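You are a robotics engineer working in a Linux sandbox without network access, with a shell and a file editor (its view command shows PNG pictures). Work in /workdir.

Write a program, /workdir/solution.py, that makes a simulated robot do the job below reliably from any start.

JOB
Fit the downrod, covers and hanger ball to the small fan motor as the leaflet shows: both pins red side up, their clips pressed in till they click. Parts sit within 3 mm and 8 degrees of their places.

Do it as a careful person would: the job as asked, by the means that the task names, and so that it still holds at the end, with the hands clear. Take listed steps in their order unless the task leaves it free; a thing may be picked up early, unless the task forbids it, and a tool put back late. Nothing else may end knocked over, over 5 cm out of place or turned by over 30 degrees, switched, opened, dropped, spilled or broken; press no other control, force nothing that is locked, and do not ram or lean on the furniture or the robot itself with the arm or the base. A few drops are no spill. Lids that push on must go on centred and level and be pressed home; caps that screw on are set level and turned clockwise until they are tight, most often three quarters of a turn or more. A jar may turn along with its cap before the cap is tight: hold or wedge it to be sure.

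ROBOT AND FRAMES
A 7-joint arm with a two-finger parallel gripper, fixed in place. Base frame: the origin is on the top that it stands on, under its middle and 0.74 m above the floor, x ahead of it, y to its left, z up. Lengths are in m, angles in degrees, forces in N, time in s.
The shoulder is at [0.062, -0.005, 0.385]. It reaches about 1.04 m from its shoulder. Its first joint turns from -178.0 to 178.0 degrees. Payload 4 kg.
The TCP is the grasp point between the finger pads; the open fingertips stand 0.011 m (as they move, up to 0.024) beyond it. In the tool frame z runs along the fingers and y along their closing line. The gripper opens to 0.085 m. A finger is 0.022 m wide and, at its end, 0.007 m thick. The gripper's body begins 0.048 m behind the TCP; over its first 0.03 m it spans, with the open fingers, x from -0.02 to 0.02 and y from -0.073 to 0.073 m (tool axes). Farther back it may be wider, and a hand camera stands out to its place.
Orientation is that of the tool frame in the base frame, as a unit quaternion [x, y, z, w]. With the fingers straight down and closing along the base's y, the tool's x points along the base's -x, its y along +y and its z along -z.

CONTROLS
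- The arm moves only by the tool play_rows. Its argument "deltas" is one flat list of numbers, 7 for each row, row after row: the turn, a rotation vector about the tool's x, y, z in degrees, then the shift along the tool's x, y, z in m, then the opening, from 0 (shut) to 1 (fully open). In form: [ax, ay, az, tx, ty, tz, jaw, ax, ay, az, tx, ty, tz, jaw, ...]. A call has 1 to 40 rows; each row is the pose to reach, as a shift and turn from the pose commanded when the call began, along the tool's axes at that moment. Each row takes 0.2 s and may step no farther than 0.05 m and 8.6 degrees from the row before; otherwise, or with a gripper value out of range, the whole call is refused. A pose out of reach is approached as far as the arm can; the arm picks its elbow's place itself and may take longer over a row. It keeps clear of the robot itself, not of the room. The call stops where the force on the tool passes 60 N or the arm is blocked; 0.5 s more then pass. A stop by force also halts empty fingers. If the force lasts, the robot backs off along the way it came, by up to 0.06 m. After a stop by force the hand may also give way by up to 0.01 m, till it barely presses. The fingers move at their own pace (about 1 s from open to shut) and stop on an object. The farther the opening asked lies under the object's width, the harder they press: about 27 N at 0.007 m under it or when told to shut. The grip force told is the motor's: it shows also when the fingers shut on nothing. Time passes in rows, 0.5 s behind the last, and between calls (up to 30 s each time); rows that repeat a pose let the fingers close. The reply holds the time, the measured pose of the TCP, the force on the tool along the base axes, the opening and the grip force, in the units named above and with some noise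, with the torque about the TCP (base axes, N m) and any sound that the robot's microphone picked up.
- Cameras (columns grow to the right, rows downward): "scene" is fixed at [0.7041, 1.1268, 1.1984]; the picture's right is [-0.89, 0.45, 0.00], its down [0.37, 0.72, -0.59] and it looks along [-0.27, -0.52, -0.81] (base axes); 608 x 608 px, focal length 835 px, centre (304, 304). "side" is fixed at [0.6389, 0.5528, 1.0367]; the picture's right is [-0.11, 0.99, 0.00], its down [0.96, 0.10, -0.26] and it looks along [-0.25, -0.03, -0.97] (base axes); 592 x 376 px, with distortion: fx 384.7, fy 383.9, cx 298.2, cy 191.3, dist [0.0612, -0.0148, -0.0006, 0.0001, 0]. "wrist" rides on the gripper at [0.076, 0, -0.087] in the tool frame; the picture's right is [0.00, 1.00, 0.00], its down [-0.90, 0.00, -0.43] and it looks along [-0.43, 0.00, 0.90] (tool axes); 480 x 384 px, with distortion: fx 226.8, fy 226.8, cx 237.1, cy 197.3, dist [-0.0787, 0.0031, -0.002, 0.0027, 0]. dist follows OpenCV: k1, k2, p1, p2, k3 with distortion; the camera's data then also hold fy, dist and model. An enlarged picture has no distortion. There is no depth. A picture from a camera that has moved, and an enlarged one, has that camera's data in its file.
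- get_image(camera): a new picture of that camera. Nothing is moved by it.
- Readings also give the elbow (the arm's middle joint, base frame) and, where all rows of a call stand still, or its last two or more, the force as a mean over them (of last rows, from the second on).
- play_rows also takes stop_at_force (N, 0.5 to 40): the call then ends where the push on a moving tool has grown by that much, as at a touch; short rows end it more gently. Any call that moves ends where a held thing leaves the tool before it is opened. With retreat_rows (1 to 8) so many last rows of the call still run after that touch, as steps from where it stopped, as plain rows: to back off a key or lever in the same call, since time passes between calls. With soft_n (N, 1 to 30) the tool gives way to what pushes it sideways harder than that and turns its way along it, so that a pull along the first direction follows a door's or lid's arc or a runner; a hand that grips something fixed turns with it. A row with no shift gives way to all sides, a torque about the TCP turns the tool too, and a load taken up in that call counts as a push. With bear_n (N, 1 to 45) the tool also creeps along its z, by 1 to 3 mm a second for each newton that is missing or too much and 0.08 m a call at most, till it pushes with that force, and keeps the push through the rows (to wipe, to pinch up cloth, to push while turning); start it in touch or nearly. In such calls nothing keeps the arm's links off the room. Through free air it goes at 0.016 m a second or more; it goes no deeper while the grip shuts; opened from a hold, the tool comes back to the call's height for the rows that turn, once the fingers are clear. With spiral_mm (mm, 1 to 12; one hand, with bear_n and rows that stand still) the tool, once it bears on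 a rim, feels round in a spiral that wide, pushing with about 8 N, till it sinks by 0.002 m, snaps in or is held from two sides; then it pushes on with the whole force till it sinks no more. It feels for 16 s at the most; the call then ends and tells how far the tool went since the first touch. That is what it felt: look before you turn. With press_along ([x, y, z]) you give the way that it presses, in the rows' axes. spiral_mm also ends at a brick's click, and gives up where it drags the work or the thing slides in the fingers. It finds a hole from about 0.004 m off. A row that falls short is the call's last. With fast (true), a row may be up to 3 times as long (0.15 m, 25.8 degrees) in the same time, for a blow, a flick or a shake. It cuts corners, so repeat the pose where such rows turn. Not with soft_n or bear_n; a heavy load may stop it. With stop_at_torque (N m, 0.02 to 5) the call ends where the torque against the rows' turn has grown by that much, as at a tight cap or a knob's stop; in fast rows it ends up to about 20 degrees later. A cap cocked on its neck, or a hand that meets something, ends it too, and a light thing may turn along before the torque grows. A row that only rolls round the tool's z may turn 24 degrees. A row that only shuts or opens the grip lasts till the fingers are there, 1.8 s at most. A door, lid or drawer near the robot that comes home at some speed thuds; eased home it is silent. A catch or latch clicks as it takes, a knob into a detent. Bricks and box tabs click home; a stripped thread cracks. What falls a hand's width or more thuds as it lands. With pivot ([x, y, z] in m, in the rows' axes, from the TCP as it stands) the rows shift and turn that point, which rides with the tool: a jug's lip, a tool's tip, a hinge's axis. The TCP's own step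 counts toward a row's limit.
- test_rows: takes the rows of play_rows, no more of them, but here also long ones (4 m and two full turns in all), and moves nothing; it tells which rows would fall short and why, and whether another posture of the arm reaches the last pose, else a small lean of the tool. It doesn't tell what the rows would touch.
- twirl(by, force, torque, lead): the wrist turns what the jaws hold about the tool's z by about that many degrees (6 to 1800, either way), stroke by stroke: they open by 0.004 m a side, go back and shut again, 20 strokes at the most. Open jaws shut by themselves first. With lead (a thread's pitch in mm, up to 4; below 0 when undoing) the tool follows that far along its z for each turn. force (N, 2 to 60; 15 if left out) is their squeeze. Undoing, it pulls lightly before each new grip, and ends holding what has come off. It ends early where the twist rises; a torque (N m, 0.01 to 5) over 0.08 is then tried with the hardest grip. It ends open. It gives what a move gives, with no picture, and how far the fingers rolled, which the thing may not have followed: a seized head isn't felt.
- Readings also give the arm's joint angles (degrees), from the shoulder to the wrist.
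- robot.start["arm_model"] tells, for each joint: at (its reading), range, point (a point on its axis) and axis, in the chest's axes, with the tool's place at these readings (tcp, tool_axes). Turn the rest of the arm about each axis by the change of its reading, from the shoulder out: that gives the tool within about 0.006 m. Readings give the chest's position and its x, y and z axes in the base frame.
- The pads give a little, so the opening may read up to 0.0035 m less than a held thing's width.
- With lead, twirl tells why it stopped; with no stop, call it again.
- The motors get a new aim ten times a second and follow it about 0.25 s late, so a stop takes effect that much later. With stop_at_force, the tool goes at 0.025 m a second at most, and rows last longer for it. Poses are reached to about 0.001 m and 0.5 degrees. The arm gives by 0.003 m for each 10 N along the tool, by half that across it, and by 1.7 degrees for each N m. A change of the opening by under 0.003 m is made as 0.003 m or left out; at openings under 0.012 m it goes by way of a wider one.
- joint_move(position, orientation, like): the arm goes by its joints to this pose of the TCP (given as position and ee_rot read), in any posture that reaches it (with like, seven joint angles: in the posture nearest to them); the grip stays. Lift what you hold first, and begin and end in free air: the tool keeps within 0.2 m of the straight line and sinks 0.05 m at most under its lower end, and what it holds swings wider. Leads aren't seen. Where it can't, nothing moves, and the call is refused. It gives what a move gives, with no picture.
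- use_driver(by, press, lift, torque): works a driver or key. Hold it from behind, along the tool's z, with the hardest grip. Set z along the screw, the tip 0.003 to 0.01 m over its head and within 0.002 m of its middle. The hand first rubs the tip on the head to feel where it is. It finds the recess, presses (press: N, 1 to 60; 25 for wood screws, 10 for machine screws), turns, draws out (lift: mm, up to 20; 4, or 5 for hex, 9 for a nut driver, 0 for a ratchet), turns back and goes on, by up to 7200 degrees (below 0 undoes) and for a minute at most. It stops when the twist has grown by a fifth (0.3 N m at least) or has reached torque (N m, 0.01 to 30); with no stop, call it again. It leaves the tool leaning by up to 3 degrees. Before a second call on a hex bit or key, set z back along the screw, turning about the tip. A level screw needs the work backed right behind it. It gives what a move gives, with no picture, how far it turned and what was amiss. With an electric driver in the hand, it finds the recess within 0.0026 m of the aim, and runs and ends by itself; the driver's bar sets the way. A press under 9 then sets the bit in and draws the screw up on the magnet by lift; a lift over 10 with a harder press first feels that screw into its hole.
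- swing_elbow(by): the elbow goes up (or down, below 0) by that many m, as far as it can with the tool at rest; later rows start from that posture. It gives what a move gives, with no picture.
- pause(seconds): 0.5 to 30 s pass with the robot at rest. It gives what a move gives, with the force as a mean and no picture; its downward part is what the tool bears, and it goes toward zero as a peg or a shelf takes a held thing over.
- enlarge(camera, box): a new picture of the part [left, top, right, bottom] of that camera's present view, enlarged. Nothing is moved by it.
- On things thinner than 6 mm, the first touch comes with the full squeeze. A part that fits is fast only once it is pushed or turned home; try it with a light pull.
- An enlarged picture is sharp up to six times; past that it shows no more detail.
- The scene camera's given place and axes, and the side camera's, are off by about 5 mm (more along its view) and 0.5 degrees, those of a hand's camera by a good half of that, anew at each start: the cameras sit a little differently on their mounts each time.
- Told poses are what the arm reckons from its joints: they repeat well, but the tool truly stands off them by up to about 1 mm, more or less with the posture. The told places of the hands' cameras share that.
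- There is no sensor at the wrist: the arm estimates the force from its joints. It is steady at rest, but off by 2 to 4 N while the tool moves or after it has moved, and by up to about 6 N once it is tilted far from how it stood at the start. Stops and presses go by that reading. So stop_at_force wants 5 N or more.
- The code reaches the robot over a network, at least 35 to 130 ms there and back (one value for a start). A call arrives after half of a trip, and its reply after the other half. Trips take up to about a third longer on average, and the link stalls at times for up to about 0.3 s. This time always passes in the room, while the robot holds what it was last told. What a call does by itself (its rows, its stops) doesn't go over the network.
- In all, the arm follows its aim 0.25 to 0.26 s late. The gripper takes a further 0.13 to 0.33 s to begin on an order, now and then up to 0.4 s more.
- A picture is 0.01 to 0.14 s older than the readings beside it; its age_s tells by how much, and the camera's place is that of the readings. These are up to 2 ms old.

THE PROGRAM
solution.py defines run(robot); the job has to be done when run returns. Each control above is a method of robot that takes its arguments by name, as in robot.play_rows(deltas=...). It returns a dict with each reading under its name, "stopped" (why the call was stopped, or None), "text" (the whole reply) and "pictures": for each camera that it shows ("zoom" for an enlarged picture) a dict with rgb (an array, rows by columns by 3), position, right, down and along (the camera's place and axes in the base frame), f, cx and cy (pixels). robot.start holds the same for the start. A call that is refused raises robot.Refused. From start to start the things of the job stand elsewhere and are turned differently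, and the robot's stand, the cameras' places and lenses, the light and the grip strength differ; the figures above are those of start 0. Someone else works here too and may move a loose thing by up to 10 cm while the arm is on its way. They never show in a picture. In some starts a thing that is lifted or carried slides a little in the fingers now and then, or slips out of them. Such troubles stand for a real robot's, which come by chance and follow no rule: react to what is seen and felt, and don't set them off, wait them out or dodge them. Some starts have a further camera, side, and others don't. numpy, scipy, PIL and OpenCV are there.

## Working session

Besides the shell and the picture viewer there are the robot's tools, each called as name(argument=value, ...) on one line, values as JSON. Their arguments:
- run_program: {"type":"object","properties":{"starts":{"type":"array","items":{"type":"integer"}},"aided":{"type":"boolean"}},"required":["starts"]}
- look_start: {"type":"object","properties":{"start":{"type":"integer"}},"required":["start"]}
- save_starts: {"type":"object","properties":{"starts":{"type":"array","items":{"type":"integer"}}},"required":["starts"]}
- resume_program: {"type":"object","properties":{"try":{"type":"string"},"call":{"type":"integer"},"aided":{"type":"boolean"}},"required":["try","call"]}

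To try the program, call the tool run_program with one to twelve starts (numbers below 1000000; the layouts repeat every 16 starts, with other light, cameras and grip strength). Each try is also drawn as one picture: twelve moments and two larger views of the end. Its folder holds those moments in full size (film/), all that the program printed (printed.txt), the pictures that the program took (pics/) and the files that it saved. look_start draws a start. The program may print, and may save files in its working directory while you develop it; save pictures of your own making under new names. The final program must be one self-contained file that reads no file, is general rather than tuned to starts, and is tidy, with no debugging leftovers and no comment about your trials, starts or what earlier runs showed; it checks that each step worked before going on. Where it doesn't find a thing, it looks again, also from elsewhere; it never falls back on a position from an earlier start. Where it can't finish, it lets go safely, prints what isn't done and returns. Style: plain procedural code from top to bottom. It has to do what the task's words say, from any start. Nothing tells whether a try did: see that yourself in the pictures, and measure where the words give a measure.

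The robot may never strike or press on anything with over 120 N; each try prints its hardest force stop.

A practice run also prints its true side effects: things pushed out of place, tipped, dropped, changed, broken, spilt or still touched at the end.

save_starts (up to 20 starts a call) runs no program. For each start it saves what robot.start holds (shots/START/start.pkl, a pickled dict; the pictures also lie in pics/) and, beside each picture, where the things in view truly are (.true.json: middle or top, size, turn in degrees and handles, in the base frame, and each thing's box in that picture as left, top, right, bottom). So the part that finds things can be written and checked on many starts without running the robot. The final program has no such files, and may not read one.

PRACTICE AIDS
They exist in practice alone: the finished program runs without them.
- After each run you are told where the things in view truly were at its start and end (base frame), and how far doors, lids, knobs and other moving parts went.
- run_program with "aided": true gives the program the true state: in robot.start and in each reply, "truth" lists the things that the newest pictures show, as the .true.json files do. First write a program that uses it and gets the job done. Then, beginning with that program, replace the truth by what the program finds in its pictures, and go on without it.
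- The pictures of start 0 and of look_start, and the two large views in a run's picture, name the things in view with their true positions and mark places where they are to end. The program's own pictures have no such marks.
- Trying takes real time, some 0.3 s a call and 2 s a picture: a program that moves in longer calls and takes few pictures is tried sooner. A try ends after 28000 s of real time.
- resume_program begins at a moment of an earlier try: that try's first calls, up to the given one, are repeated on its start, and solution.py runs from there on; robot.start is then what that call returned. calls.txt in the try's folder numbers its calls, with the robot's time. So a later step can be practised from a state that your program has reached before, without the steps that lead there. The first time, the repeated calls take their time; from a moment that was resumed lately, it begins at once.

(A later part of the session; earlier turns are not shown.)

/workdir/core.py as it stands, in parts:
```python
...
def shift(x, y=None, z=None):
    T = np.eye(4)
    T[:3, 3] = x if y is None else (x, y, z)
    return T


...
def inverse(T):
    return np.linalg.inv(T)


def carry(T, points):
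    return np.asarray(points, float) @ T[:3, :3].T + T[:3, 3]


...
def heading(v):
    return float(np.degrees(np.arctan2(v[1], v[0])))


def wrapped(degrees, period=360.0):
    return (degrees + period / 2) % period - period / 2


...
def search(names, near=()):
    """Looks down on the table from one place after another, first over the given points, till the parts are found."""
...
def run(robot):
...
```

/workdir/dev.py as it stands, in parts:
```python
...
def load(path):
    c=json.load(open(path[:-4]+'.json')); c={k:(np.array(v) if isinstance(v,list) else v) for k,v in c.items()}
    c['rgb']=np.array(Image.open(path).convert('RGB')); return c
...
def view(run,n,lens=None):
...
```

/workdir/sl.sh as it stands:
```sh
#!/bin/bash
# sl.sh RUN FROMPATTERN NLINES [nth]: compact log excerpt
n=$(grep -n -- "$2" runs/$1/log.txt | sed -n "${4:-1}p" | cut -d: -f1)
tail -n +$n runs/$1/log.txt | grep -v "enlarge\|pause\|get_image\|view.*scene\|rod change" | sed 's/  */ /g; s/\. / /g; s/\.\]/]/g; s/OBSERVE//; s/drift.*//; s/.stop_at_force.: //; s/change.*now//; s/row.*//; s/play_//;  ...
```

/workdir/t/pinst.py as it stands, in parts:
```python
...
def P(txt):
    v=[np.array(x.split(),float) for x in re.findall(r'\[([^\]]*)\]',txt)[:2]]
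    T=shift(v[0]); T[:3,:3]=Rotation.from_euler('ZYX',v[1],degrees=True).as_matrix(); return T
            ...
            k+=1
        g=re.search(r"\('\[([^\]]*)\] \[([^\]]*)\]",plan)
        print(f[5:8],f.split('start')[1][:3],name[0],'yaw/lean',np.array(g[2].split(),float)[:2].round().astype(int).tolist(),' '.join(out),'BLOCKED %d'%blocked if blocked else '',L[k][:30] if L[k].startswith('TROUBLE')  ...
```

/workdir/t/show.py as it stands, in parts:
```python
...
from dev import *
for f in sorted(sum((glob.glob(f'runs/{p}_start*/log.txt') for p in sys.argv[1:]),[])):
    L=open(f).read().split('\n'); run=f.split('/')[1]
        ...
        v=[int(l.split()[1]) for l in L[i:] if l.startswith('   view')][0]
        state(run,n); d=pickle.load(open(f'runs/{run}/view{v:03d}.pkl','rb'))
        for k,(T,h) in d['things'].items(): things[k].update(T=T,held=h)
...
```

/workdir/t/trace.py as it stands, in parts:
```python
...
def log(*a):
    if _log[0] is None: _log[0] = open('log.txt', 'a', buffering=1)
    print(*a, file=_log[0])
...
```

```bash
cd /workdir && cat > t/cyaw.py <<'E'
# at each in-pad click: the pads' yaw and pitch against the kit, the estimate, and the true yaw afterwards
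import re,sys,glob,pickle
from dev import *
def P(txt):
    v=[np.array(x.split(),float) for x in re.findall(r'\[([^\]]*)\]',txt)[:2]]
    T=shift(v[0]); T[:3,:3]=Rotation.from_euler('ZYX',v[1],degrees=True).as_matrix(); return T
for f in sorted(sum((glob.glob(f'runs/{p}_start*/log.txt') for p in sys.argv[1:]),[])):
    L=open(f).read().split('\n'); run=f.split('/')[1]
    for i,l in enumerate(L):
        if "'snap'" not in l: continue
        ann=[x for x in L[:i] if x.startswith('>> ')]
        if any(a.startswith('>> press_from') for a in ann[-2:]): continue
        name=ann[-1].split(' ',2)[2][:10]
        T=P(l[l.index(' t '):]); n=T[:3,1]*np.sign(T[0,1])
        F=re.search(r'F \[([^\]]*)\]',l)[1]; 
        est=[x for x in L[:i] if name+' change' in x][-1]; E=P(est.split('now')[1])
        plan=[x for x in L[:i] if x.startswith('PLAN '+name) and 'cost' in x][-1]
        vs=[int(x.split()[1]) for x in L[i:] if x.startswith('   view')][:14]; tr=None
        for v in vs:
            d=pickle.load(open(f'runs/{run}/view{v:03d}.pkl','rb')); K=d['things']['board'][0]
            g=lambda w:[(round(wrapped(t['yaw']-heading(K[:3,0])),1),t.get('tilt')) for t in d['truth'] or [] if w in t['name'] and np.linalg.norm(carry(inverse(K),1000*np.array(t['centre']))-[0,0,112 if 'lower' in name else 232])<45]
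            if g('clip') and not d['things'][name][1]: tr=(g('clip')[0],g('pin')[:1]); break
        print(run[:3],run[9:],name[0],'pads yaw %+.1f pitch %+.1f'%(heading(n),np.degrees(np.arcsin(n[2]))),'est %+.1f'%heading(E[:3,0]),'true',tr,'F',' '.join(F.split()),re.search(r"\('\[([^\]]*)\] \[([^\]]*)\]",plan)[2].split()[:2])
E
python3 -m t.cyaw 026 027 030 031
```

```text
026 188 l pads yaw -0.5 pitch -0.4 est -0.7 true ((2.0, 7), [(-0.0, 7)]) F 0.9 -3.7 7.1 ['90.', '32.']
026 188 u pads yaw +0.4 pitch -0.7 est +1.0 true ((1.0, 1), [(-0.0, 1)]) F -0. -1. 7.9 ['90.', '0.']
026 189 l pads yaw -89.1 pitch -0.1 est +9.9 true ((-8.7, 0), [(0.3, 0)]) F 0.9 4.9 11.7 ['90.', '25.']
026 189 u pads yaw -4.1 pitch +0.6 est -3.8 true ((-4.7, 0), [(-3.7, 0)]) F 0.8 1.3 11.4 ['-90.', '0.']
026 190 l pads yaw -0.5 pitch +0.6 est -0.6 true ((-0.0, 0), [(-0.0, 0)]) F 1.5 1.6 6.2 ['-90.', '-32.']
026 190 u pads yaw -3.0 pitch +0.7 est -2.3 true ((-3.0, 0), [(-2.0, 0)]) F 0.4 1.2 7.3 ['-90.', '0.']
026 191 l pads yaw +0.2 pitch +0.3 est +0.8 true ((-2.0, 0), [(-0.0, 0)]) F 0.3 3.6 11.4 ['90.', '32.']
026 192 l pads yaw -0.2 pitch -0.1 est -0.6 true ((-4.8, 0), [(0.2, 0)]) F 0.2 2.1 12. ['90.', '32.']
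026 192 u pads yaw -1.0 pitch +0.6 est -0.5 true ((-0.8, 0), [(0.2, 0)]) F 1.4 -0.9 8.2 ['-90.', '0.']
026 193 l pads yaw -0.7 pitch -0.7 est -0.4 true ((-7.1, 1), [(-0.1, 1)]) F 0.9 0.4 6.5 ['-90.', '-32.']
026 193 u pads yaw -1.5 pitch -0.3 est -3.1 true ((-2.1, 0), [(-1.1, 0)]) F -1.5 -1.6 6.2 ['-90.', '0.']
026 194 l pads yaw +0.4 pitch -0.4 est +1.0 true ((-0.1, 0), [(-0.1, 0)]) F -2.7 4.3 6.6 ['90.', '32.']
026 194 u pads yaw +1.9 pitch -0.0 est +1.0 true ((1.9, 0), [(1.9, 0)]) F -2.2 -0.2 7.8 ['90.', '0.']
026 195 l pads yaw +0.7 pitch +0.1 est +2.0 true ((6.1, 0), [(0.1, 0)]) F 0.1 6.9 14.3 ['-90.', '-25.']
026 195 u pads yaw +0.7 pitch -0.3 est +0.2 true ((0.1, 0), [(1.1, 0)]) F 0.4 -0.1 8.7 ['-90.', '0.']
026 196 l pads yaw +0.3 pitch +0.1 est +0.5 true ((-0.0, 1), [(-0.0, 1)]) F 1.1 6.8 14.5 ['90.', '32.']
026 196 u pads yaw -1.2 pitch +0.8 est -1.0 true ((-0.0, 2), [(-1.0, 2)]) F -1. -1.3 6.5 ['-90.', '0.']
026 197 l pads yaw -0.4 pitch +0.8 est +0.5 true ((-4.0, 1), [(0.0, 1)]) F 2.3 3.6 15. ['-90.', '-32.']
026 197 u pads yaw +0.3 pitch +0.9 est +0.7 true ((0.0, 0), [(0.0, 0)]) F 2.6 -1.6 11.4 ['-90.', '0.']
026 198 l pads yaw +0.5 pitch -0.4 est +0.9 true ((-3.0, 4), [(0.0, 4)]) F -1.1 5.4 11.9 ['-90.', '-32.']
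026 198 u pads yaw -1.1 pitch +0.9 est -1.2 true ((-1.0, 0), [(-1.0, 0)]) F -1.2 0.4 7.1 ['-90.', '0.']
027 203 l pads yaw +1.3 pitch -1.2 est +1.5 true ((4.0, 4), [(-0.0, 4)]) F 1.8 -0.1 9. ['90.', '40.']
027 210 u pads yaw -0.4 pitch +0.5 est -2.6 true ((-1.1, 1), [(2.9, 1)]) F -1.9 -1.7 7.5 ['90.', '0.']
030 175 u pads yaw +1.9 pitch +0.2 est +1.2 true None F 0.2 1.1 14.4 ['-90.', '0.']
030 191 l pads yaw +0.8 pitch -0.0 est +1.0 true ((-0.0, 1), [(1.0, 1)]) F 0.9 5.4 12.1 ['90.', '32.']
030 191 u pads yaw +0.1 pitch +0.2 est +1.0 true ((-0.0, 0), [(2.0, 0)]) F 0.2 2. 9.4 ['-90.', '0.']
030 199 l pads yaw +0.8 pitch +0.4 est +1.2 true ((-2.9, 3), [(1.1, 3)]) F 1.4 5.1 11. ['90.', '32.']
030 199 u pads yaw +1.8 pitch +0.4 est +1.9 true ((2.1, 0), [(2.1, 0)]) F -0.9 1.3 4.9 ['-90.', '0.']
031 212 l pads yaw +0.2 pitch +0.7 est +0.0 true ((-0.0, 0), [(-0.0, 0)]) F -0.6 8.1 13.5 ['90.', '40.']
031 218 l pads yaw +2.0 pitch -0.7 est +1.6 true ((2.4, 1), [(0.4, 1)]) F 3.6 2.8 5.6 ['90.', '32.']
031 220 l pads yaw -1.2 pitch -0.6 est -0.7 true ((-1.0, 7), [(0.0, 7)]) F -1.1 7.9 14.7 ['90.', '32.']
031 224 l pads yaw -0.4 pitch +0.4 est -1.2 true ((-4.9, 1), [(0.1, 1)]) F -0.8 9.4 17.3 ['90.', '32.']
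031 225 l pads yaw -0.2 pitch +1.2 est +0.4 true ((-5.8, 2), [(0.2, 2)]) F 0.7 6.4 13.8 ['-90.', '-32.']
031 226 l pads yaw +0.7 pitch +0.3 est +0.9 true ((0.0, 2), [(-1.0, 2)]) F -1.4 2. 7. ['90.', '25.']
031 227 l pads yaw -0.8 pitch +0.1 est -0.9 true ((-5.0, 1), [(-0.0, 1)]) F -1.5 5.4 15.8 ['90.', '25.']
```

```bash
cd /workdir && cat > t/cyaw2.py <<'E'
import re,sys,glob,pickle
from dev import *
for run in sys.argv[1:]:
    L=open(f'runs/{run}/log.txt').read().split('\n')
    i=next(i for i,l in enumerate(L) if l.startswith('>> bring_in lower clip')); out=[]
    for l in L[i:]:
        if l.startswith('DONE'): break
        if l.startswith('>> '): out.append(l.split()[1][:5])
        if "'snap'" in l: out.append('SNAP')
        if l.startswith('   view') and 'wrist' in l:
            d=pickle.load(open(f'runs/{run}/view{int(l.split()[1]):03d}.pkl','rb')); K=d['things']['board'][0]
            c=[t for t in d['truth'] or [] if 'clip' in t['name'] and np.linalg.norm(carry(inverse(K),1000*np.array(t['centre']))-[0,0,130])<75]
            out.append('%s:%s'%(l.split()[1],'%d/%d'%(round(wrapped(c[0]['yaw']-heading(K[:3,0]))),c[0]['tilt']) if c else '-'))
    print(run,' '.join(out))
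E
python3 -m t.cyaw2 026_start192 026_start193 026_start195 026_start197 031_start224 031_start225 031_start227 031_start212 031_start220; for r in 026_start193 031_start225 031_start212; do echo $r; ./sl.sh $r ">> find_hole lower" 24 | cut -c1-120; done
```

```text
026_start192 bring 106:-1/1 108:-1/1 110:0/1 112:0/0 114:0/1 click find_ 116:0/1 press SNAP 118:-4/4 let_g 120:-5/0 122:-5/0 124:-5/0 let_g 126:-5/1 128:-5/1 130:-5/1 let_g 132:-5/1 134:-5/1 136:-5/1 let_g 138:-6/1
026_start193 bring 112:0/1 114:0/1 116:0/1 118:0/0 120:0/1 click find_ 122:-1/1 press SNAP 124:-5/2 let_g 126:-7/1 128:-7/1 130:-7/1 let_g 132:-6/0
026_start195 bring 108:0/0 110:0/0 112:2/1 114:1/1 116:0/1 click find_ 118:0/1 120:0/1 122:0/1 press SNAP 124:7/5 126:7/1 let_g 128:6/0 130:6/0 132:6/0 let_g 134:6/1
026_start197 bring 104:0/0 106:0/0 108:1/1 110:0/1 112:0/1 click find_ 114:-1/0 press SNAP 116:-3/3 118:-3/2 let_g 120:-4/1
031_start224 bring 109:-1/5 111:-1/5 113:-1/1 115:-1/1 117:-1/1 find_ 119:-1/1 click press SNAP 121:-3/5 let_g inspe 123:-5/1 125:-5/1
031_start225 bring 110:1/0 112:1/0 114:1/1 116:1/0 118:0/0 find_ 120:-1/1 click press SNAP 122:-4/4 124:-4/1 let_g inspe 126:-6/2 128:-6/2 right pick 130:-6/2 132:-6/2 roll_ 134:-6/2 136:-6/0 slide 138:-6/0 140:-6/0 let_g 142:- inspe 144:-6/0 146:-6/0
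031_start227 bring 105:-1/0 107:-1/0 109:0/1 111:0/0 113:-1/0 find_ 115:-1/0 click press SNAP 117:-3/4 let_g inspe 119:-5/1 121:-5/1
031_start212 bring 100:0/0 102:0/0 104:0/0 106:0/0 108:0/0 find_ 110:0/1 click press SNAP 112:2/2 let_g inspe 114:0/0 116:0/0
031_start220 bring 105:0/0 107:0/0 109:-1/1 111:-1/1 113:-1/1 find_ 115:-1/0 click press SNAP 117:0/5 119:0/1 let_g inspe 121:-1/7 123:-1/7 right pick 125:-1/7 127:-1/7 roll_ 129:-1/6 131:-1/0 slide 133:-1/0 135:-1/0 let_g 137:-1/0 inspe 139:-1/0 141:-1/0
026_start193
>> find_hole lower clip
 #255  {6} t 329.5 [-20.1 26.5 148.8] [-90.2 -32.8 178.9] F [0.4 -2.4 0.2] w 1.1 
 v122 ok ['lower clip', 'lower pin', 'rod'] ['motor'] 0.96 [[0.99, 0.67], [0.94, 0.84]]  lower clip  [-20.7 -0.3 102.7] 
 lower pin  [15.7 0 106.1] [0.5 0.4 -1.1] misfit [-0 0.9 1.4]
>> press_down lower clip 10.576219476844983 32
 #259  t 332.4 [-20.2 26.8 147.9] [-90.2 -32.8 178.9] F [0.7 -2.4 0.6] w 1.1 
 #260  t 333.3 [-20.2 26.5 145.7] [-90.2 -32.8 178.9] F [0.3 -1.2 0.2] w 1.1 
 #261  t 334.3 [-20.4 26.4 144.9] [-90.2 -32.8 178.9] F [-0.4 -2.9 0.1] w 1.1 
 #262  t 335.2 [-19.6 27.3 143.7] [-90.2 -32.8 178.9] F [0.5 -1.8 -0.4] w 1.1 
 #263  t 336.4 [-20.2 26.3 143.4] [-90.2 -32.9 178.9] F [1.2 -1 1.5] w 1.1 
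 #264  t 337.3 [-19.9 26.4 143.2] [-90.1 -33 179] F [1.1 -0.3 3.7] w 1.1 
 #265  t 338.2 [-19.2 26.9 142.8] [-90.3 -33.1 179] F [2 0.9 4.5] w 1.1 
 #266  t 339.4 [-19.5 27.7 141.7] [-90.3 -33.1 179.2] F [0.9 0.4 6.5] w 1.7 {'heard': 'snap'} 
 #267  t 340.3 [-19.8 27.4 141.9] [-90.2 -32.8 179.1] F [1.6 -0.1 2.7] w 1.7 
 #268  t 341.3 [-19.6 27.2 142] [-90.2 -32.7 179] F [0.5 1 3.4] w 1.7 
 v124 ok ['lower pin', 'rod'] ['motor'] 0.90 [[0.9, 0.24], [0.91, 0.66]]  lower pin  [15.7 0.4 106.5] [1.8 -0.8 -2.8] mi
>> let_go lower clip
 #272  t 344.7 [-19.5 27.4 141.8] [-90.3 -32.8 179] F [0.3 -1.8 0.1] w 5.6 
 #273  t 347.1 [-19.3 65.3 172] [-90.3 -32.8 179] F [0.4 -1.8 -0.6] w 5.6 
 v126
031_start225
>> find_hole lower clip
 #255  {6} t 338.9 [-19.6 25.4 149.2] [-90.8 -31.7 -179.2] F [0.9 1 0.2] w 1.2 
 v120 ok ['lower clip', 'lower pin', 'rod'] ['motor'] 0.96 [[0.97, 0.64], [0.96, 0.32]]  lower clip  [-19.2 -0.2 102.2] 
 lower pin  [17.3 -0.4 106.5] [0.3 0.5 -1.8] misfit [1.1 0.7 2]
>> click_home lower clip
>> press_down lower clip 9.727843545391053
 #259  t 341.8 [-19.5 25.2 148.3] [-90.8 -31.7 -179.2] F [-0.2 0.9 -0.7] w 1.2 
 #260  t 342.8 [-20.7 25.9 147] [-90.8 -31.7 -179.2] F [1.8 -1 -1.3] w 1.2 
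 #261  t 344.0 [-19.6 25.2 145.5] [-90.8 -31.7 -179.2] F [-0.1 0.4 -1.3] w 1.2 
 #262  t 345.0 [-18.8 26.2 145.3] [-90.8 -31.7 -179.1] F [-0.9 -0.4 1] w 1.2 
 #263  t 346.2 [-19.8 25.9 144.6] [-91 -31.8 -179] F [0.6 0.3 5] w 1.2 
 #264  t 347.2 [-19.6 25.9 144.4] [-90.9 -32 -179] F [0.1 -0.5 6.9] w 1.2 
 #265  t 348.2 [-19.4 26.1 144.2] [-90.9 -32 -178.8] F [0.7 0.6 10.3] w 1.2 
 #266  t 349.2 [-19.1 26.5 144.3] [-90.9 -32 -178.8] F [0.2 1.6 11.2] w 1.2 
 #267  t 350.4 [-19.5 26.5 144.2] [-90.8 -32 -178.9] F [0.7 2.9 12.2] w 1.2 
 #268  t 351.7 [-19.7 26.6 143] [-90.9 -31.9 -178.8] F [0.4 3 12.6] w 1.2 
 #269  t 352.9 [-19.3 26.4 142.2] [-90.9 -31.9 -178.8] F [1.3 5.1 14.2] w 1.2 
 #270  t 354.1 [-19.4 26.4 141.4] [-90.9 -31.9 -178.6] F [0.7 6.4 13.8] w 1.2 {'heard': 'snap'} 
 #271  t 355.7 [-19.9 26 141.6] [-90.8 -31.5 -179.2] F [0.2 2.9 1.6] w 1.2 
 #272  t 356.5 [-19.9 25.7 141.9] [-90.9 -31.5 -179] F [-0 3.2 1.4] w 1.2 
 v122 ok ['lower pin', 'rod'] ['motor'] 0.88 [[0.88, 0.24], [0.88, 0.73]] 
031_start212
>> find_hole lower clip
 #227  {6} t 306.4 [-22.4 27.9 147] [89.7 39.7 179.7] F [-0.7 2.4 0.2] w 1.2 
 v110 ok ['lower clip', 'lower pin', 'rod'] ['motor'] 0.96 [[0.95, 0.28], [0.99, 0.11]]  lower clip  [-21.4 1 101.4] [0 
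 lower pin  [15.4 0.7 106.1] [0 0 -0.3] misfit [-0.1 1 0.4]
>> click_home lower clip
>> press_down lower clip 9.575189044199206
 #231  t 309.2 [-22.2 28 145.8] [89.7 39.7 179.7] F [-1 2.8 0.4] w 1.2 
 #232  t 310.2 [-22.3 28 144.8] [89.7 39.7 179.7] F [-0.6 2.8 -0.3] w 1.2 
 #233  t 311.3 [-22.4 27.1 143.5] [89.7 39.7 179.7] F [-0.3 2.7 -0.4] w 1.2 
 #234  t 312.5 [-21.9 28.3 142.6] [89.7 39.8 179.7] F [-0.8 2.2 0.5] w 1.2 
 #235  t 313.5 [-21.8 28.3 142.4] [89.7 39.9 179.7] F [-1 2.3 2.2] w 1.2 
 #236  t 314.5 [-22.4 28.1 142.1] [89.8 40.1 179.5] F [-0.5 2.9 4.2] w 1.2 
 #237  t 315.5 [-22 27.8 142] [89.7 40.3 179.6] F [-1 3.4 6.2] w 1.2 
 #238  t 316.5 [-22 27.9 141.8] [89.5 40.3 179.3] F [-0.9 3.9 7.9] w 1.2 
 #239  t 317.5 [-22 29 141] [89.7 40.3 179.4] F [-0.6 4.9 9.3] w 1.2 
 #240  t 318.8 [-21.5 29.3 140.2] [89.5 40.2 179.2] F [-0.8 6.6 10.5] w 1.2 
 #241  t 320.0 [-22.3 28 139.6] [89.6 40.3 179.2] F [-0.6 7.6 12.7] w 1.2 
 #242  t 321.0 [-22.2 28.2 138.6] [89.6 40.2 179.1] F [-0.6 8.1 13.5] w 1.2 {'heard': 'snap'} 
 #243  t 322.6 [-22.2 28.1 139] [89.7 39.9 179.6] F [-0.6 2.2 1.5] w 1.2 
 #244  t 323.5 [-22.1 27.9 139.1] [89.7 39.8 179.6] F [-0.4 3.5 1.1] w 1.2 
 v112 ok ['lower pin', 'rod'] ['motor'] 0.88 [[0.89, 0.67], [0.86, 0.7]] 
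```

```bash
cd /workdir && cat > t/servo.py <<'E'
import re,sys,glob,numpy as np
np.set_printoptions(precision=2,suppress=True,linewidth=200)
D=[];rows=[]
for f in sorted(sum((glob.glob(f'runs/{p}_start*/log.txt') for p in sys.argv[1:]),[])):
    L=open(f).read().split('\n')
    for i,l in enumerate(L):
        if not l.startswith('>> press_down lower'): continue
        ann=[x for x in L[:i] if x.startswith('>> ')]
        if ann[-1].startswith('>> press_from'): continue
        P=[]
        for x in L[i+1:]:
            if not x.startswith(' #'): break
            P.append(np.array(re.findall(r'\[([^\]]*)\]',x[x.index(' t '):])[0].split(),float))
            if 'snap' in x: break
        else: continue
        if 'snap' not in x: continue
        P=np.array(P); d=P[:,0]-P[:,0].mean(); D.append(d)
        print(f[5:17],d.round(1))
a=np.concatenate(D); print('std',a.std(),'lag1',sum((d[1:]*d[:-1]).sum() for d in D)/(a@a),'lag2',sum((d[2:]*d[:-2]).sum() for d in D)/(a@a))
E
python3 -m t.servo 026 030 031; grep -n "def fingertip" -A45 src/b_shapes.py | head -60
```

```text
026_start188 [ 0.7  0.3  0.2  0.2 -0.5 -0.7 -0.1 -0.1]
026_start189 [-0.5  0.1  0.3  0.7 -0.8]
026_start190 [-0.1 -0.2 -0.6  0.4  0.6 -0.1 -0.4  0.1]
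026_start191 [-0.  -0.3 -0.1  0.1 -0.  -0.   0.5  0.3 -0.8  0.2  0.6 -0.  -0.1]
026_start192 [-0.2 -0.1 -0.1  0.1  0.1  0.3  0.  -0.1 -0.2  0.2 -0.2  0. ]
026_start193 [-0.3 -0.3 -0.5  0.3 -0.3  0.   0.7  0.4]
026_start194 [-0.3  0.7  0.1  0.1 -0.2 -0.9 -0.2  0.6]
026_start195 [ 0.9 -0.4 -0.4  0.4 -0.1 -0.5  0.5  0.7 -1.3  0.9 -0.5  0.2]
026_start196 [ 0.3 -0.4  0.1  0.1 -0.4 -0.  -0.4 -0.2  0.5  0.5  0.1 -0.2  0.2]
026_start197 [-1.6  0.4 -0.5 -0.1  0.   0.5  0.8 -0.2  0.   0.3]
026_start198 [-0.7  0.5  0.7 -0.4 -0.4 -0.4 -0.1  0.3  0.4]
101:def fingertip(width):
102-    """How far the fingertips stand beyond the TCP at this opening."""
103-    return float(np.sqrt(57.15 ** 2 - (width / 2 - 5.7) ** 2) - 32.4)
104-
105-
106-def hand_shape(width):
107-    width = round(2 * width) / 2
108-    if ("hand", width) not in rig:
109-        half, tip = width / 2, fingertip(width)
110-        blocks = [(-20, 20, -42, 42, -85, -48), (-39, 39, -39, 39, -190, -82), (-60, -37, -15, 15, -120, -79),
111-                  (62, 98, -14, 14, -116, -80), (39, 62, -8, 8, -128, -100), (39, 77, -46, 46, -180, -135)]
112-        for s in (-1, 1):
113-            blocks += [(-11, 11, s * half, s * (half + 6.6), tip - 37.5, tip),
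114-                       (-7, 7, s * (half + 6), s * (half + 13.3), tip - 44, tip - 5.5),
115-                       (-13, 13, s * (half + 2), s * (half + 31), tip - 56, tip - 43)]
116-            for k in (0.2, 0.5, 0.8):
117-                inner, outer, z = np.array([half + 4, half + 33, tip - 54]) * (1 - k) + k * np.array([7, 57 + 0.4 * half, -66])
118-                blocks += [(-19.5, 19.5, s * inner, s * (inner + 20), z - 9, z + 5), (-11, 11, s * inner, s * outer, z - 9, z + 5)]
119-        shape = block_shape(blocks, pitch=9.0)
120-        tips = [stroke([(-x, half + y, tip - z), (x, half + y, tip - z)], 2) for x, y, z in ((11, 6.6, 0), (7, 13.3, 5.5))]
121-        rig["hand", width] = dict(shape, skin=np.vstack([shape["skin"], both_sides(np.vstack(tips))[:, :3]]))
122-    return rig["hand", width]
123-
124-
125-def fingers_shape(width):
126-    """The edges of the fingers that the wrist camera sees."""
127-    half, tip, lines = width / 2 + 0.1, fingertip(width), []
128-    for s in (-1, 1):
129-        inner, outer = s * (half + 1.6), s * (half + 6.65)
130-        lines += [stroke([(x, y, tip - 36.5), (x, y, tip - 4)]) for x, y in ((11, inner), (11, outer), (-11, s * half))]
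131-        lines += [stroke([(x, inner, z), (x, outer, z)], 0.3)[2:-2] for x, z in ((11, tip - 37.45), (10.1, tip - 0.9))]
132-        lines.append(stroke([(6.8, s * (half + 13.7), tip - 30), (6.8, s * (half + 13.7), tip - 12)]))
133-        lines.append(stroke([(6.8, s * (half + 8), tip - 5.65), (6.8, s * (half + 10.5), tip - 5.65)], 0.3))
134-    return dict(hand_shape(width), lines=np.vstack(lines))
135-
136-Traceback (most recent call last):
  File "<frozen runpy>", line 203, in _run_module_as_main
  File "<frozen runpy>", line 88, in _run_code
  File "/workdir/t/servo.py", line 13, in <module>
    P.append(np.array(re.findall(r'\[([^\]]*)\]',x[x.index(' t '):])[0].split(),float))
                                                   ~~~~~~~^^^^^^^
ValueError: substring not found
```

```bash
cd /workdir && ls runs/031_start225 | grep -v "^view\|^state" ; sed -n 258,263p runs/031_start225/calls.txt | cut -c1-300
```

```text
calls.txt
film
film.png
log.txt
pics
printed.txt
solution.py
258 340.4 s enlarge
259 341.8 s play_rows
260 342.8 s play_rows
261 344.0 s play_rows
262 345.0 s play_rows
263 346.2 s play_rows
```

```bash
cd /workdir && cat > t/servo.py <<'E'
import re,sys,glob,pickle
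from dev import *
def V(x,k=0): return np.array(re.findall(r'\[([^\]]*)\]',x)[k].split(),float)
R=[]
for f in sorted(sum((glob.glob(f'runs/{p}_start*/log.txt') for p in sys.argv[1:]),[])):
    L=open(f).read().split('\n'); run=f.split('/')[1]
    for i,l in enumerate(L):
        if not l.startswith('>> press_down lower'): continue
        ann=[x for x in L[:i] if x.startswith('>> ')]
        if ann[-1].startswith('>> press_from'): continue
        P=[];F=[]
        for x in L[i+1:]:
            if not x.startswith(' #') or ' t ' not in x: break
            P.append(V(x[x.index(' t '):])); F.append(V(x[x.index(' F '):]))
            if 'snap' in x: break
        if 'snap' not in x: continue
        t0=V([x for x in L[:i] if ' pause ' in x][-1].split(' t ')[1])
        c=V([x for x in L[:i] if 'lower clip change' in x][-1].split('now')[1]); pl=[x for x in L[:i] if 'lower pin change' in x][-1]; p=V(pl.split('now')[1]); short=V(pl.split('misfit')[1])[0]
        line=t0[0]+(p[0]-36.55-max(0,short-0.6))-c[0]
        d=np.array(P)[:,0]-line; tr=None
        for v in [int(x.split()[1]) for x in L[i:] if x.startswith('   view')][:14]:
            q=pickle.load(open(f'runs/{run}/view{v:03d}.pkl','rb')); K=q['things']['board'][0]
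            g=[wrapped(t['yaw']-heading(K[:3,0])) for t in q['truth'] or [] if 'clip' in t['name'] and np.linalg.norm(carry(inverse(K),1000*np.array(t['centre']))-[0,0,112])<45]
            if g and not q['things']['lower clip'][1]: tr=g[0]; break
        if tr is None: continue
        lean=V(x[x.index(' t '):],1)[1]
        print(run[:3],run[9:],'yaw %+4.1f'%tr,'short %+.1f'%short,'ctr %+.1f'%(line-t0[0]),'lean %+.0f'%lean,'Fx %+.1f'%(F[-1][0]-np.mean(F[:3],0)[0]),'sum %+.1f'%d.sum(),d[-6:].round(1)); R.append((tr,d[-1],d[-2],d[-3:].mean(),d.sum(),short,F[-1][0]-np.mean(F[:3],0)[0],line-t0[0]))
print(np.corrcoef(np.array(R).T)[0])
E
python3 -m t.servo 026 027 030 031
```

```text
026 188 yaw +2.0 short +0.2 ctr -0.0 lean +32 Fx -0.5 sum -5.2 [-0.5 -0.5 -1.2 -1.4 -0.8 -0.8]
026 189 yaw -8.7 short +0.7 ctr -4.5 lean -9 Fx +0.0 sum +29.5 [5.4 6.  6.2 6.6 5.1]
026 190 yaw -0.0 short -0.0 ctr -0.3 lean -34 Fx -0.3 sum -2.4 [-0.9  0.1  0.3 -0.4 -0.7 -0.2]
026 191 yaw -2.0 short -0.1 ctr +0.2 lean +32 Fx +0.9 sum +3.6 [ 0.5 -0.6  0.4  0.8  0.2  0.1]
026 192 yaw -4.8 short +0.1 ctr +0.2 lean +32 Fx +0.5 sum -0.8 [-0.1 -0.2 -0.3  0.1 -0.3 -0.1]
026 193 yaw -7.1 short -0.0 ctr -0.1 lean -33 Fx +0.7 sum +2.0 [-0.3  0.5 -0.1  0.2  0.9  0.6]
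026 194 yaw -0.1 short +0.1 ctr +0.5 lean +33 Fx +0.2 sum -0.5 [ 0.   0.  -0.3 -1.  -0.3  0.5]
026 195 yaw +6.1 short +0.3 ctr -1.1 lean -25 Fx -1.1 sum -13.4 [-0.7 -0.5 -2.5 -0.3 -1.7 -1. ]
026 196 yaw -0.0 short +0.0 ctr +0.1 lean +32 Fx -0.2 sum -7.0 [-0.8 -0.1 -0.1 -0.5 -0.8 -0.4]
026 197 yaw -4.0 short +0.4 ctr -0.0 lean -32 Fx -1.3 sum +7.1 [0.8 1.2 1.5 0.5 0.8 1. ]
026 198 yaw -3.0 short -0.0 ctr +1.2 lean -32 Fx -0.3 sum +0.3 [-0.4 -0.4 -0.4 -0.1  0.3  0.4]
027 203 yaw +4.0 short +3.4 ctr -4.6 lean +32 Fx +0.2 sum +6.9 [1.  1.4 1.8 2.5]
030 191 yaw -0.0 short -0.0 ctr -0.1 lean +31 Fx +1.4 sum +1.4 [ 0.2  0.5  0.1  0.2 -0.1  0.2]
030 199 yaw -2.9 short +0.2 ctr -0.3 lean +32 Fx -0.1 sum +0.2 [-0.1  0.6  0.3 -0.4 -0.5  0.5]
031 212 yaw -0.0 short -0.1 ctr +0.2 lean +40 Fx +0.0 sum +0.8 [ 0.1  0.1  0.1  0.6 -0.2 -0.1]
031 218 yaw +2.4 short +0.0 ctr +0.3 lean +32 Fx +0.8 sum +1.5 [ 0.6  0.5  0.  -0.1  0.2  0.2]
031 220 yaw -1.0 short +0.1 ctr -0.3 lean +31 Fx -0.3 sum +9.2 [0.6 0.3 0.6 1.  1.  0.6]
031 224 yaw -4.9 short +0.1 ctr -0.0 lean +26 Fx -0.7 sum +8.4 [1.2 1.4 1.4 0.4 0.6 0.6]
031 225 yaw -5.8 short +1.1 ctr -0.6 lean -32 Fx +0.2 sum +6.2 [0.7 0.9 0.6 0.4 0.8 0.7]
031 226 yaw +0.0 short +0.0 ctr -0.1 lean +24 Fx -1.5 sum +0.1 [ 0.1  0.1 -0.2  0.1  0.1  0.1]
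031 227 yaw -5.0 short +0.0 ctr -0.2 lean +25 Fx +0.4 sum +8.8 [1.4 0.8 1.1 0.8 0.8 0.9]
[ 1.   -0.48 -0.56 -0.51 -0.65  0.19 -0.17  0.  ]
```

```bash
cd /workdir && sed -i "s/,d\[-6:\].round(1)); R/,' '.join('%+.1f(%.0f)'%(a,b[2]-F[0][2]) for a,b in zip(d,F))); R/" t/servo.py && python3 -m t.servo 026 031 | grep -E " (188|195|196|197|220|224|225|227|212) " | cut -c1-250
```

```text
026 188 yaw +2.0 short +0.2 ctr -0.0 lean +32 Fx -0.5 sum -5.2 +0.0(0) -0.4(-0) -0.5(0) -0.5(2) -1.2(4) -1.4(4) -0.8(6) -0.8(6)
026 195 yaw +6.1 short +0.3 ctr -1.1 lean -25 Fx -1.1 sum -13.4 -0.3(0) -1.6(-1) -1.6(0) -0.8(2) -1.3(2) -1.7(5) -0.7(8) -0.5(10) -2.5(10) -0.3(12) -1.7(12) -1.0(13)
026 196 yaw -0.0 short +0.0 ctr +0.1 lean +32 Fx -0.2 sum -7.0 -0.3(0) -1.0(-1) -0.5(-0) -0.5(-0) -1.0(2) -0.6(4) -1.0(6) -0.8(7) -0.1(9) -0.1(11) -0.5(13) -0.8(14) -0.4(15)
026 197 yaw -4.0 short +0.4 ctr -0.0 lean -32 Fx -1.3 sum +7.1 -0.9(0) +1.1(-1) +0.2(0) +0.6(2) +0.8(5) +1.2(7) +1.5(10) +0.5(11) +0.8(11) +1.0(13)
031 212 yaw -0.0 short -0.1 ctr +0.2 lean +40 Fx +0.0 sum +0.8 -0.1(0) -0.2(-1) -0.2(-1) +0.2(0) +0.3(2) -0.2(4) +0.1(6) +0.1(8) +0.1(9) +0.6(10) -0.2(12) -0.1(13)
031 220 yaw -1.0 short +0.1 ctr -0.3 lean +31 Fx -0.3 sum +9.2 +0.3(0) +0.3(0) +0.8(-0) +0.3(3) +0.7(5) +0.9(6) +1.3(7) -0.2(9) +0.6(10) +0.3(12) +0.6(12) +1.0(13) +1.0(13) +0.6(14)
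031 224 yaw -4.9 short +0.1 ctr -0.0 lean +26 Fx -0.7 sum +8.4 -0.2(0) +0.9(0) +0.8(1) +0.3(2) +0.1(5) +0.3(6) +1.2(8) +1.4(10) +1.4(12) +0.4(13) +0.6(14) +0.6(16)
031 225 yaw -5.8 short +1.1 ctr -0.6 lean -32 Fx +0.2 sum +6.2 +0.6(0) -0.6(-1) +0.4(-1) +1.2(2) +0.2(6) +0.4(8) +0.7(11) +0.9(12) +0.6(13) +0.4(13) +0.8(15) +0.7(14)
031 227 yaw -5.0 short +0.0 ctr -0.2 lean +25 Fx +0.4 sum +8.8 -0.1(0) +0.6(0) +0.6(1) +0.9(2) +0.2(5) +0.9(6) +1.4(8) +0.8(10) +1.1(12) +0.8(13) +0.8(15) +0.9(16)
```

```bash
cd /workdir && python3 - <<'E'
s=open('t/servo.py').read()
s=s.replace("        c=V(","        vw=view(run,[int(x.split()[1]) for x in L[:i] if x.startswith('   view') and 'wrist' in x][-1]); t1=(inverse(vw['things']['board'][0])@vw['tool'])[:3,3]; creep=t1-t0; t0=t1\n        c=V(",1).replace("'lean %+.0f'%lean","'creep',creep.round(1)")
open('t/servo.py','w').write(s)
E
python3 -m t.servo 026 031 | cut -c1-220
```

```text
026 188 yaw +2.0 short +0.2 ctr -0.0 creep [-0.7  1.  -0.2] Fx -0.5 sum +0.5 +0.8(0) +0.4(-0) +0.3(0) +0.3(2) -0.4(4) -0.6(4) -0.0(6) -0.0(6)
026 189 yaw -8.7 short +0.7 ctr -4.5 creep [-0.9  0.8  0.4] Fx +0.0 sum +34.0 +6.3(0) +6.9(2) +7.1(4) +7.5(7) +6.0(7)
026 190 yaw -0.0 short -0.0 ctr -0.3 creep [-0.4  0.5 -0.3] Fx -0.3 sum +1.0 +0.1(0) -0.1(1) -0.4(0) +0.6(1) +0.8(4) +0.1(6) -0.2(6) +0.3(8)
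026 191 yaw -2.0 short -0.1 ctr +0.2 creep [ 0.1 -0.1  0.1] Fx +0.9 sum +2.7 +0.2(0) -0.1(-1) +0.1(-1) +0.3(1) +0.2(4) +0.2(5) +0.7(7) +0.5(8) -0.6(9) +0.4(10) +0.8(11) +0.2(11) +0.1(11)
026 192 yaw -4.8 short +0.1 ctr +0.2 creep [-0.3  0.  -0.1] Fx +0.5 sum +2.4 +0.0(0) +0.1(-0) +0.1(-1) +0.3(1) +0.3(2) +0.5(4) +0.2(6) +0.1(7) +0.0(7) +0.4(7) +0.0(8) +0.2(9)
026 193 yaw -7.1 short -0.0 ctr -0.1 creep [0.2 0.2 0.2] Fx +0.7 sum +0.4 -0.3(0) -0.3(-0) -0.5(-0) +0.3(-1) -0.3(1) +0.0(3) +0.7(4) +0.4(6)
026 194 yaw -0.1 short +0.1 ctr +0.5 creep [ 0.1 -0.8  0.6] Fx +0.2 sum -1.0 -0.4(0) +0.6(-1) -0.0(0) -0.0(2) -0.3(4) -1.0(6) -0.3(7) +0.5(6)
026 195 yaw +6.1 short +0.3 ctr -1.1 creep [-1.3  0.2 -0.1] Fx -1.1 sum +1.9 +1.0(0) -0.3(-1) -0.3(0) +0.5(2) +0.0(2) -0.4(5) +0.6(8) +0.8(10) -1.2(10) +1.0(12) -0.4(12) +0.3(13)
026 196 yaw -0.0 short +0.0 ctr +0.1 creep [-0.8  0.4  0.4] Fx -0.2 sum +3.7 +0.6(0) -0.1(-1) +0.4(-0) +0.4(-0) -0.1(2) +0.3(4) -0.1(6) +0.1(7) +0.8(9) +0.8(11) +0.4(13) +0.1(14) +0.5(15)
026 197 yaw -4.0 short +0.4 ctr -0.0 creep [ 0.7  0.8 -0.6] Fx -1.3 sum +0.4 -1.5(0) +0.5(-1) -0.4(0) -0.0(2) +0.1(5) +0.6(7) +0.9(10) -0.1(11) +0.1(11) +0.4(13)
026 198 yaw -3.0 short -0.0 ctr +1.2 creep [-0.1 -0.2  0.1] Fx -0.3 sum +1.2 -0.6(0) +0.6(-0) +0.8(-1) -0.3(0) -0.3(2) -0.3(5) +0.0(7) +0.4(9) +0.5(11)
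031 212 yaw -0.0 short -0.1 ctr +0.2 creep [-0.1  0.3 -0.2] Fx +0.0 sum +1.6 +0.0(0) -0.1(-1) -0.2(-1) +0.3(0) +0.4(2) -0.2(4) +0.2(6) +0.2(8) +0.2(9) +0.7(10) -0.1(12) +0.0(13)
031 218 yaw +2.4 short +0.0 ctr +0.2 creep [ 0.2 -0.3 -0. ] Fx +0.8 sum -0.2 -0.7(0) +0.6(-1) -0.5(-0) +0.5(-2) +0.4(0) -0.1(4) -0.2(4) +0.1(5) +0.1(5)
031 220 yaw -1.0 short +0.1 ctr -0.3 creep [ 0.9  0.3 -0.1] Fx -0.3 sum -3.0 -0.5(0) -0.5(0) -0.0(-0) -0.5(3) -0.1(5) +0.1(6) +0.5(7) -1.0(9) -0.2(10) -0.5(12) -0.2(12) +0.2(13) +0.2(13) -0.2(14)
031 224 yaw -4.9 short +0.1 ctr -0.1 creep [0.6 0.  0.3] Fx -0.7 sum +0.9 -0.8(0) +0.3(0) +0.2(1) -0.3(2) -0.5(5) -0.3(6) +0.6(8) +0.8(10) +0.8(12) -0.2(13) +0.0(14) +0.0(16)
031 225 yaw -5.8 short +1.1 ctr -0.6 creep [ 0.2  0.7 -0.5] Fx +0.2 sum +4.0 +0.4(0) -0.8(-1) +0.3(-1) +1.1(2) +0.1(6) +0.3(8) +0.5(11) +0.8(12) +0.4(13) +0.2(13) +0.6(15) +0.5(14)
031 226 yaw +0.0 short +0.0 ctr -0.0 creep [-0.  -0.7 -0.2] Fx -1.5 sum +0.2 -0.0(0) +0.2(-0) +0.1(-0) -0.2(2) +0.1(4) +0.1(6) +0.2(7)
031 227 yaw -5.0 short +0.0 ctr -0.2 creep [ 0.5  0.3 -0.2] Fx +0.4 sum +2.8 -0.5(0) +0.1(0) +0.2(1) +0.5(2) -0.2(5) +0.5(6) +0.9(8) +0.3(10) +0.6(12) +0.3(13) +0.3(15) +0.4(16)
[ 1.   -0.48 -0.55 -0.48 -0.48 -0.36 -0.3   0.33]
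```

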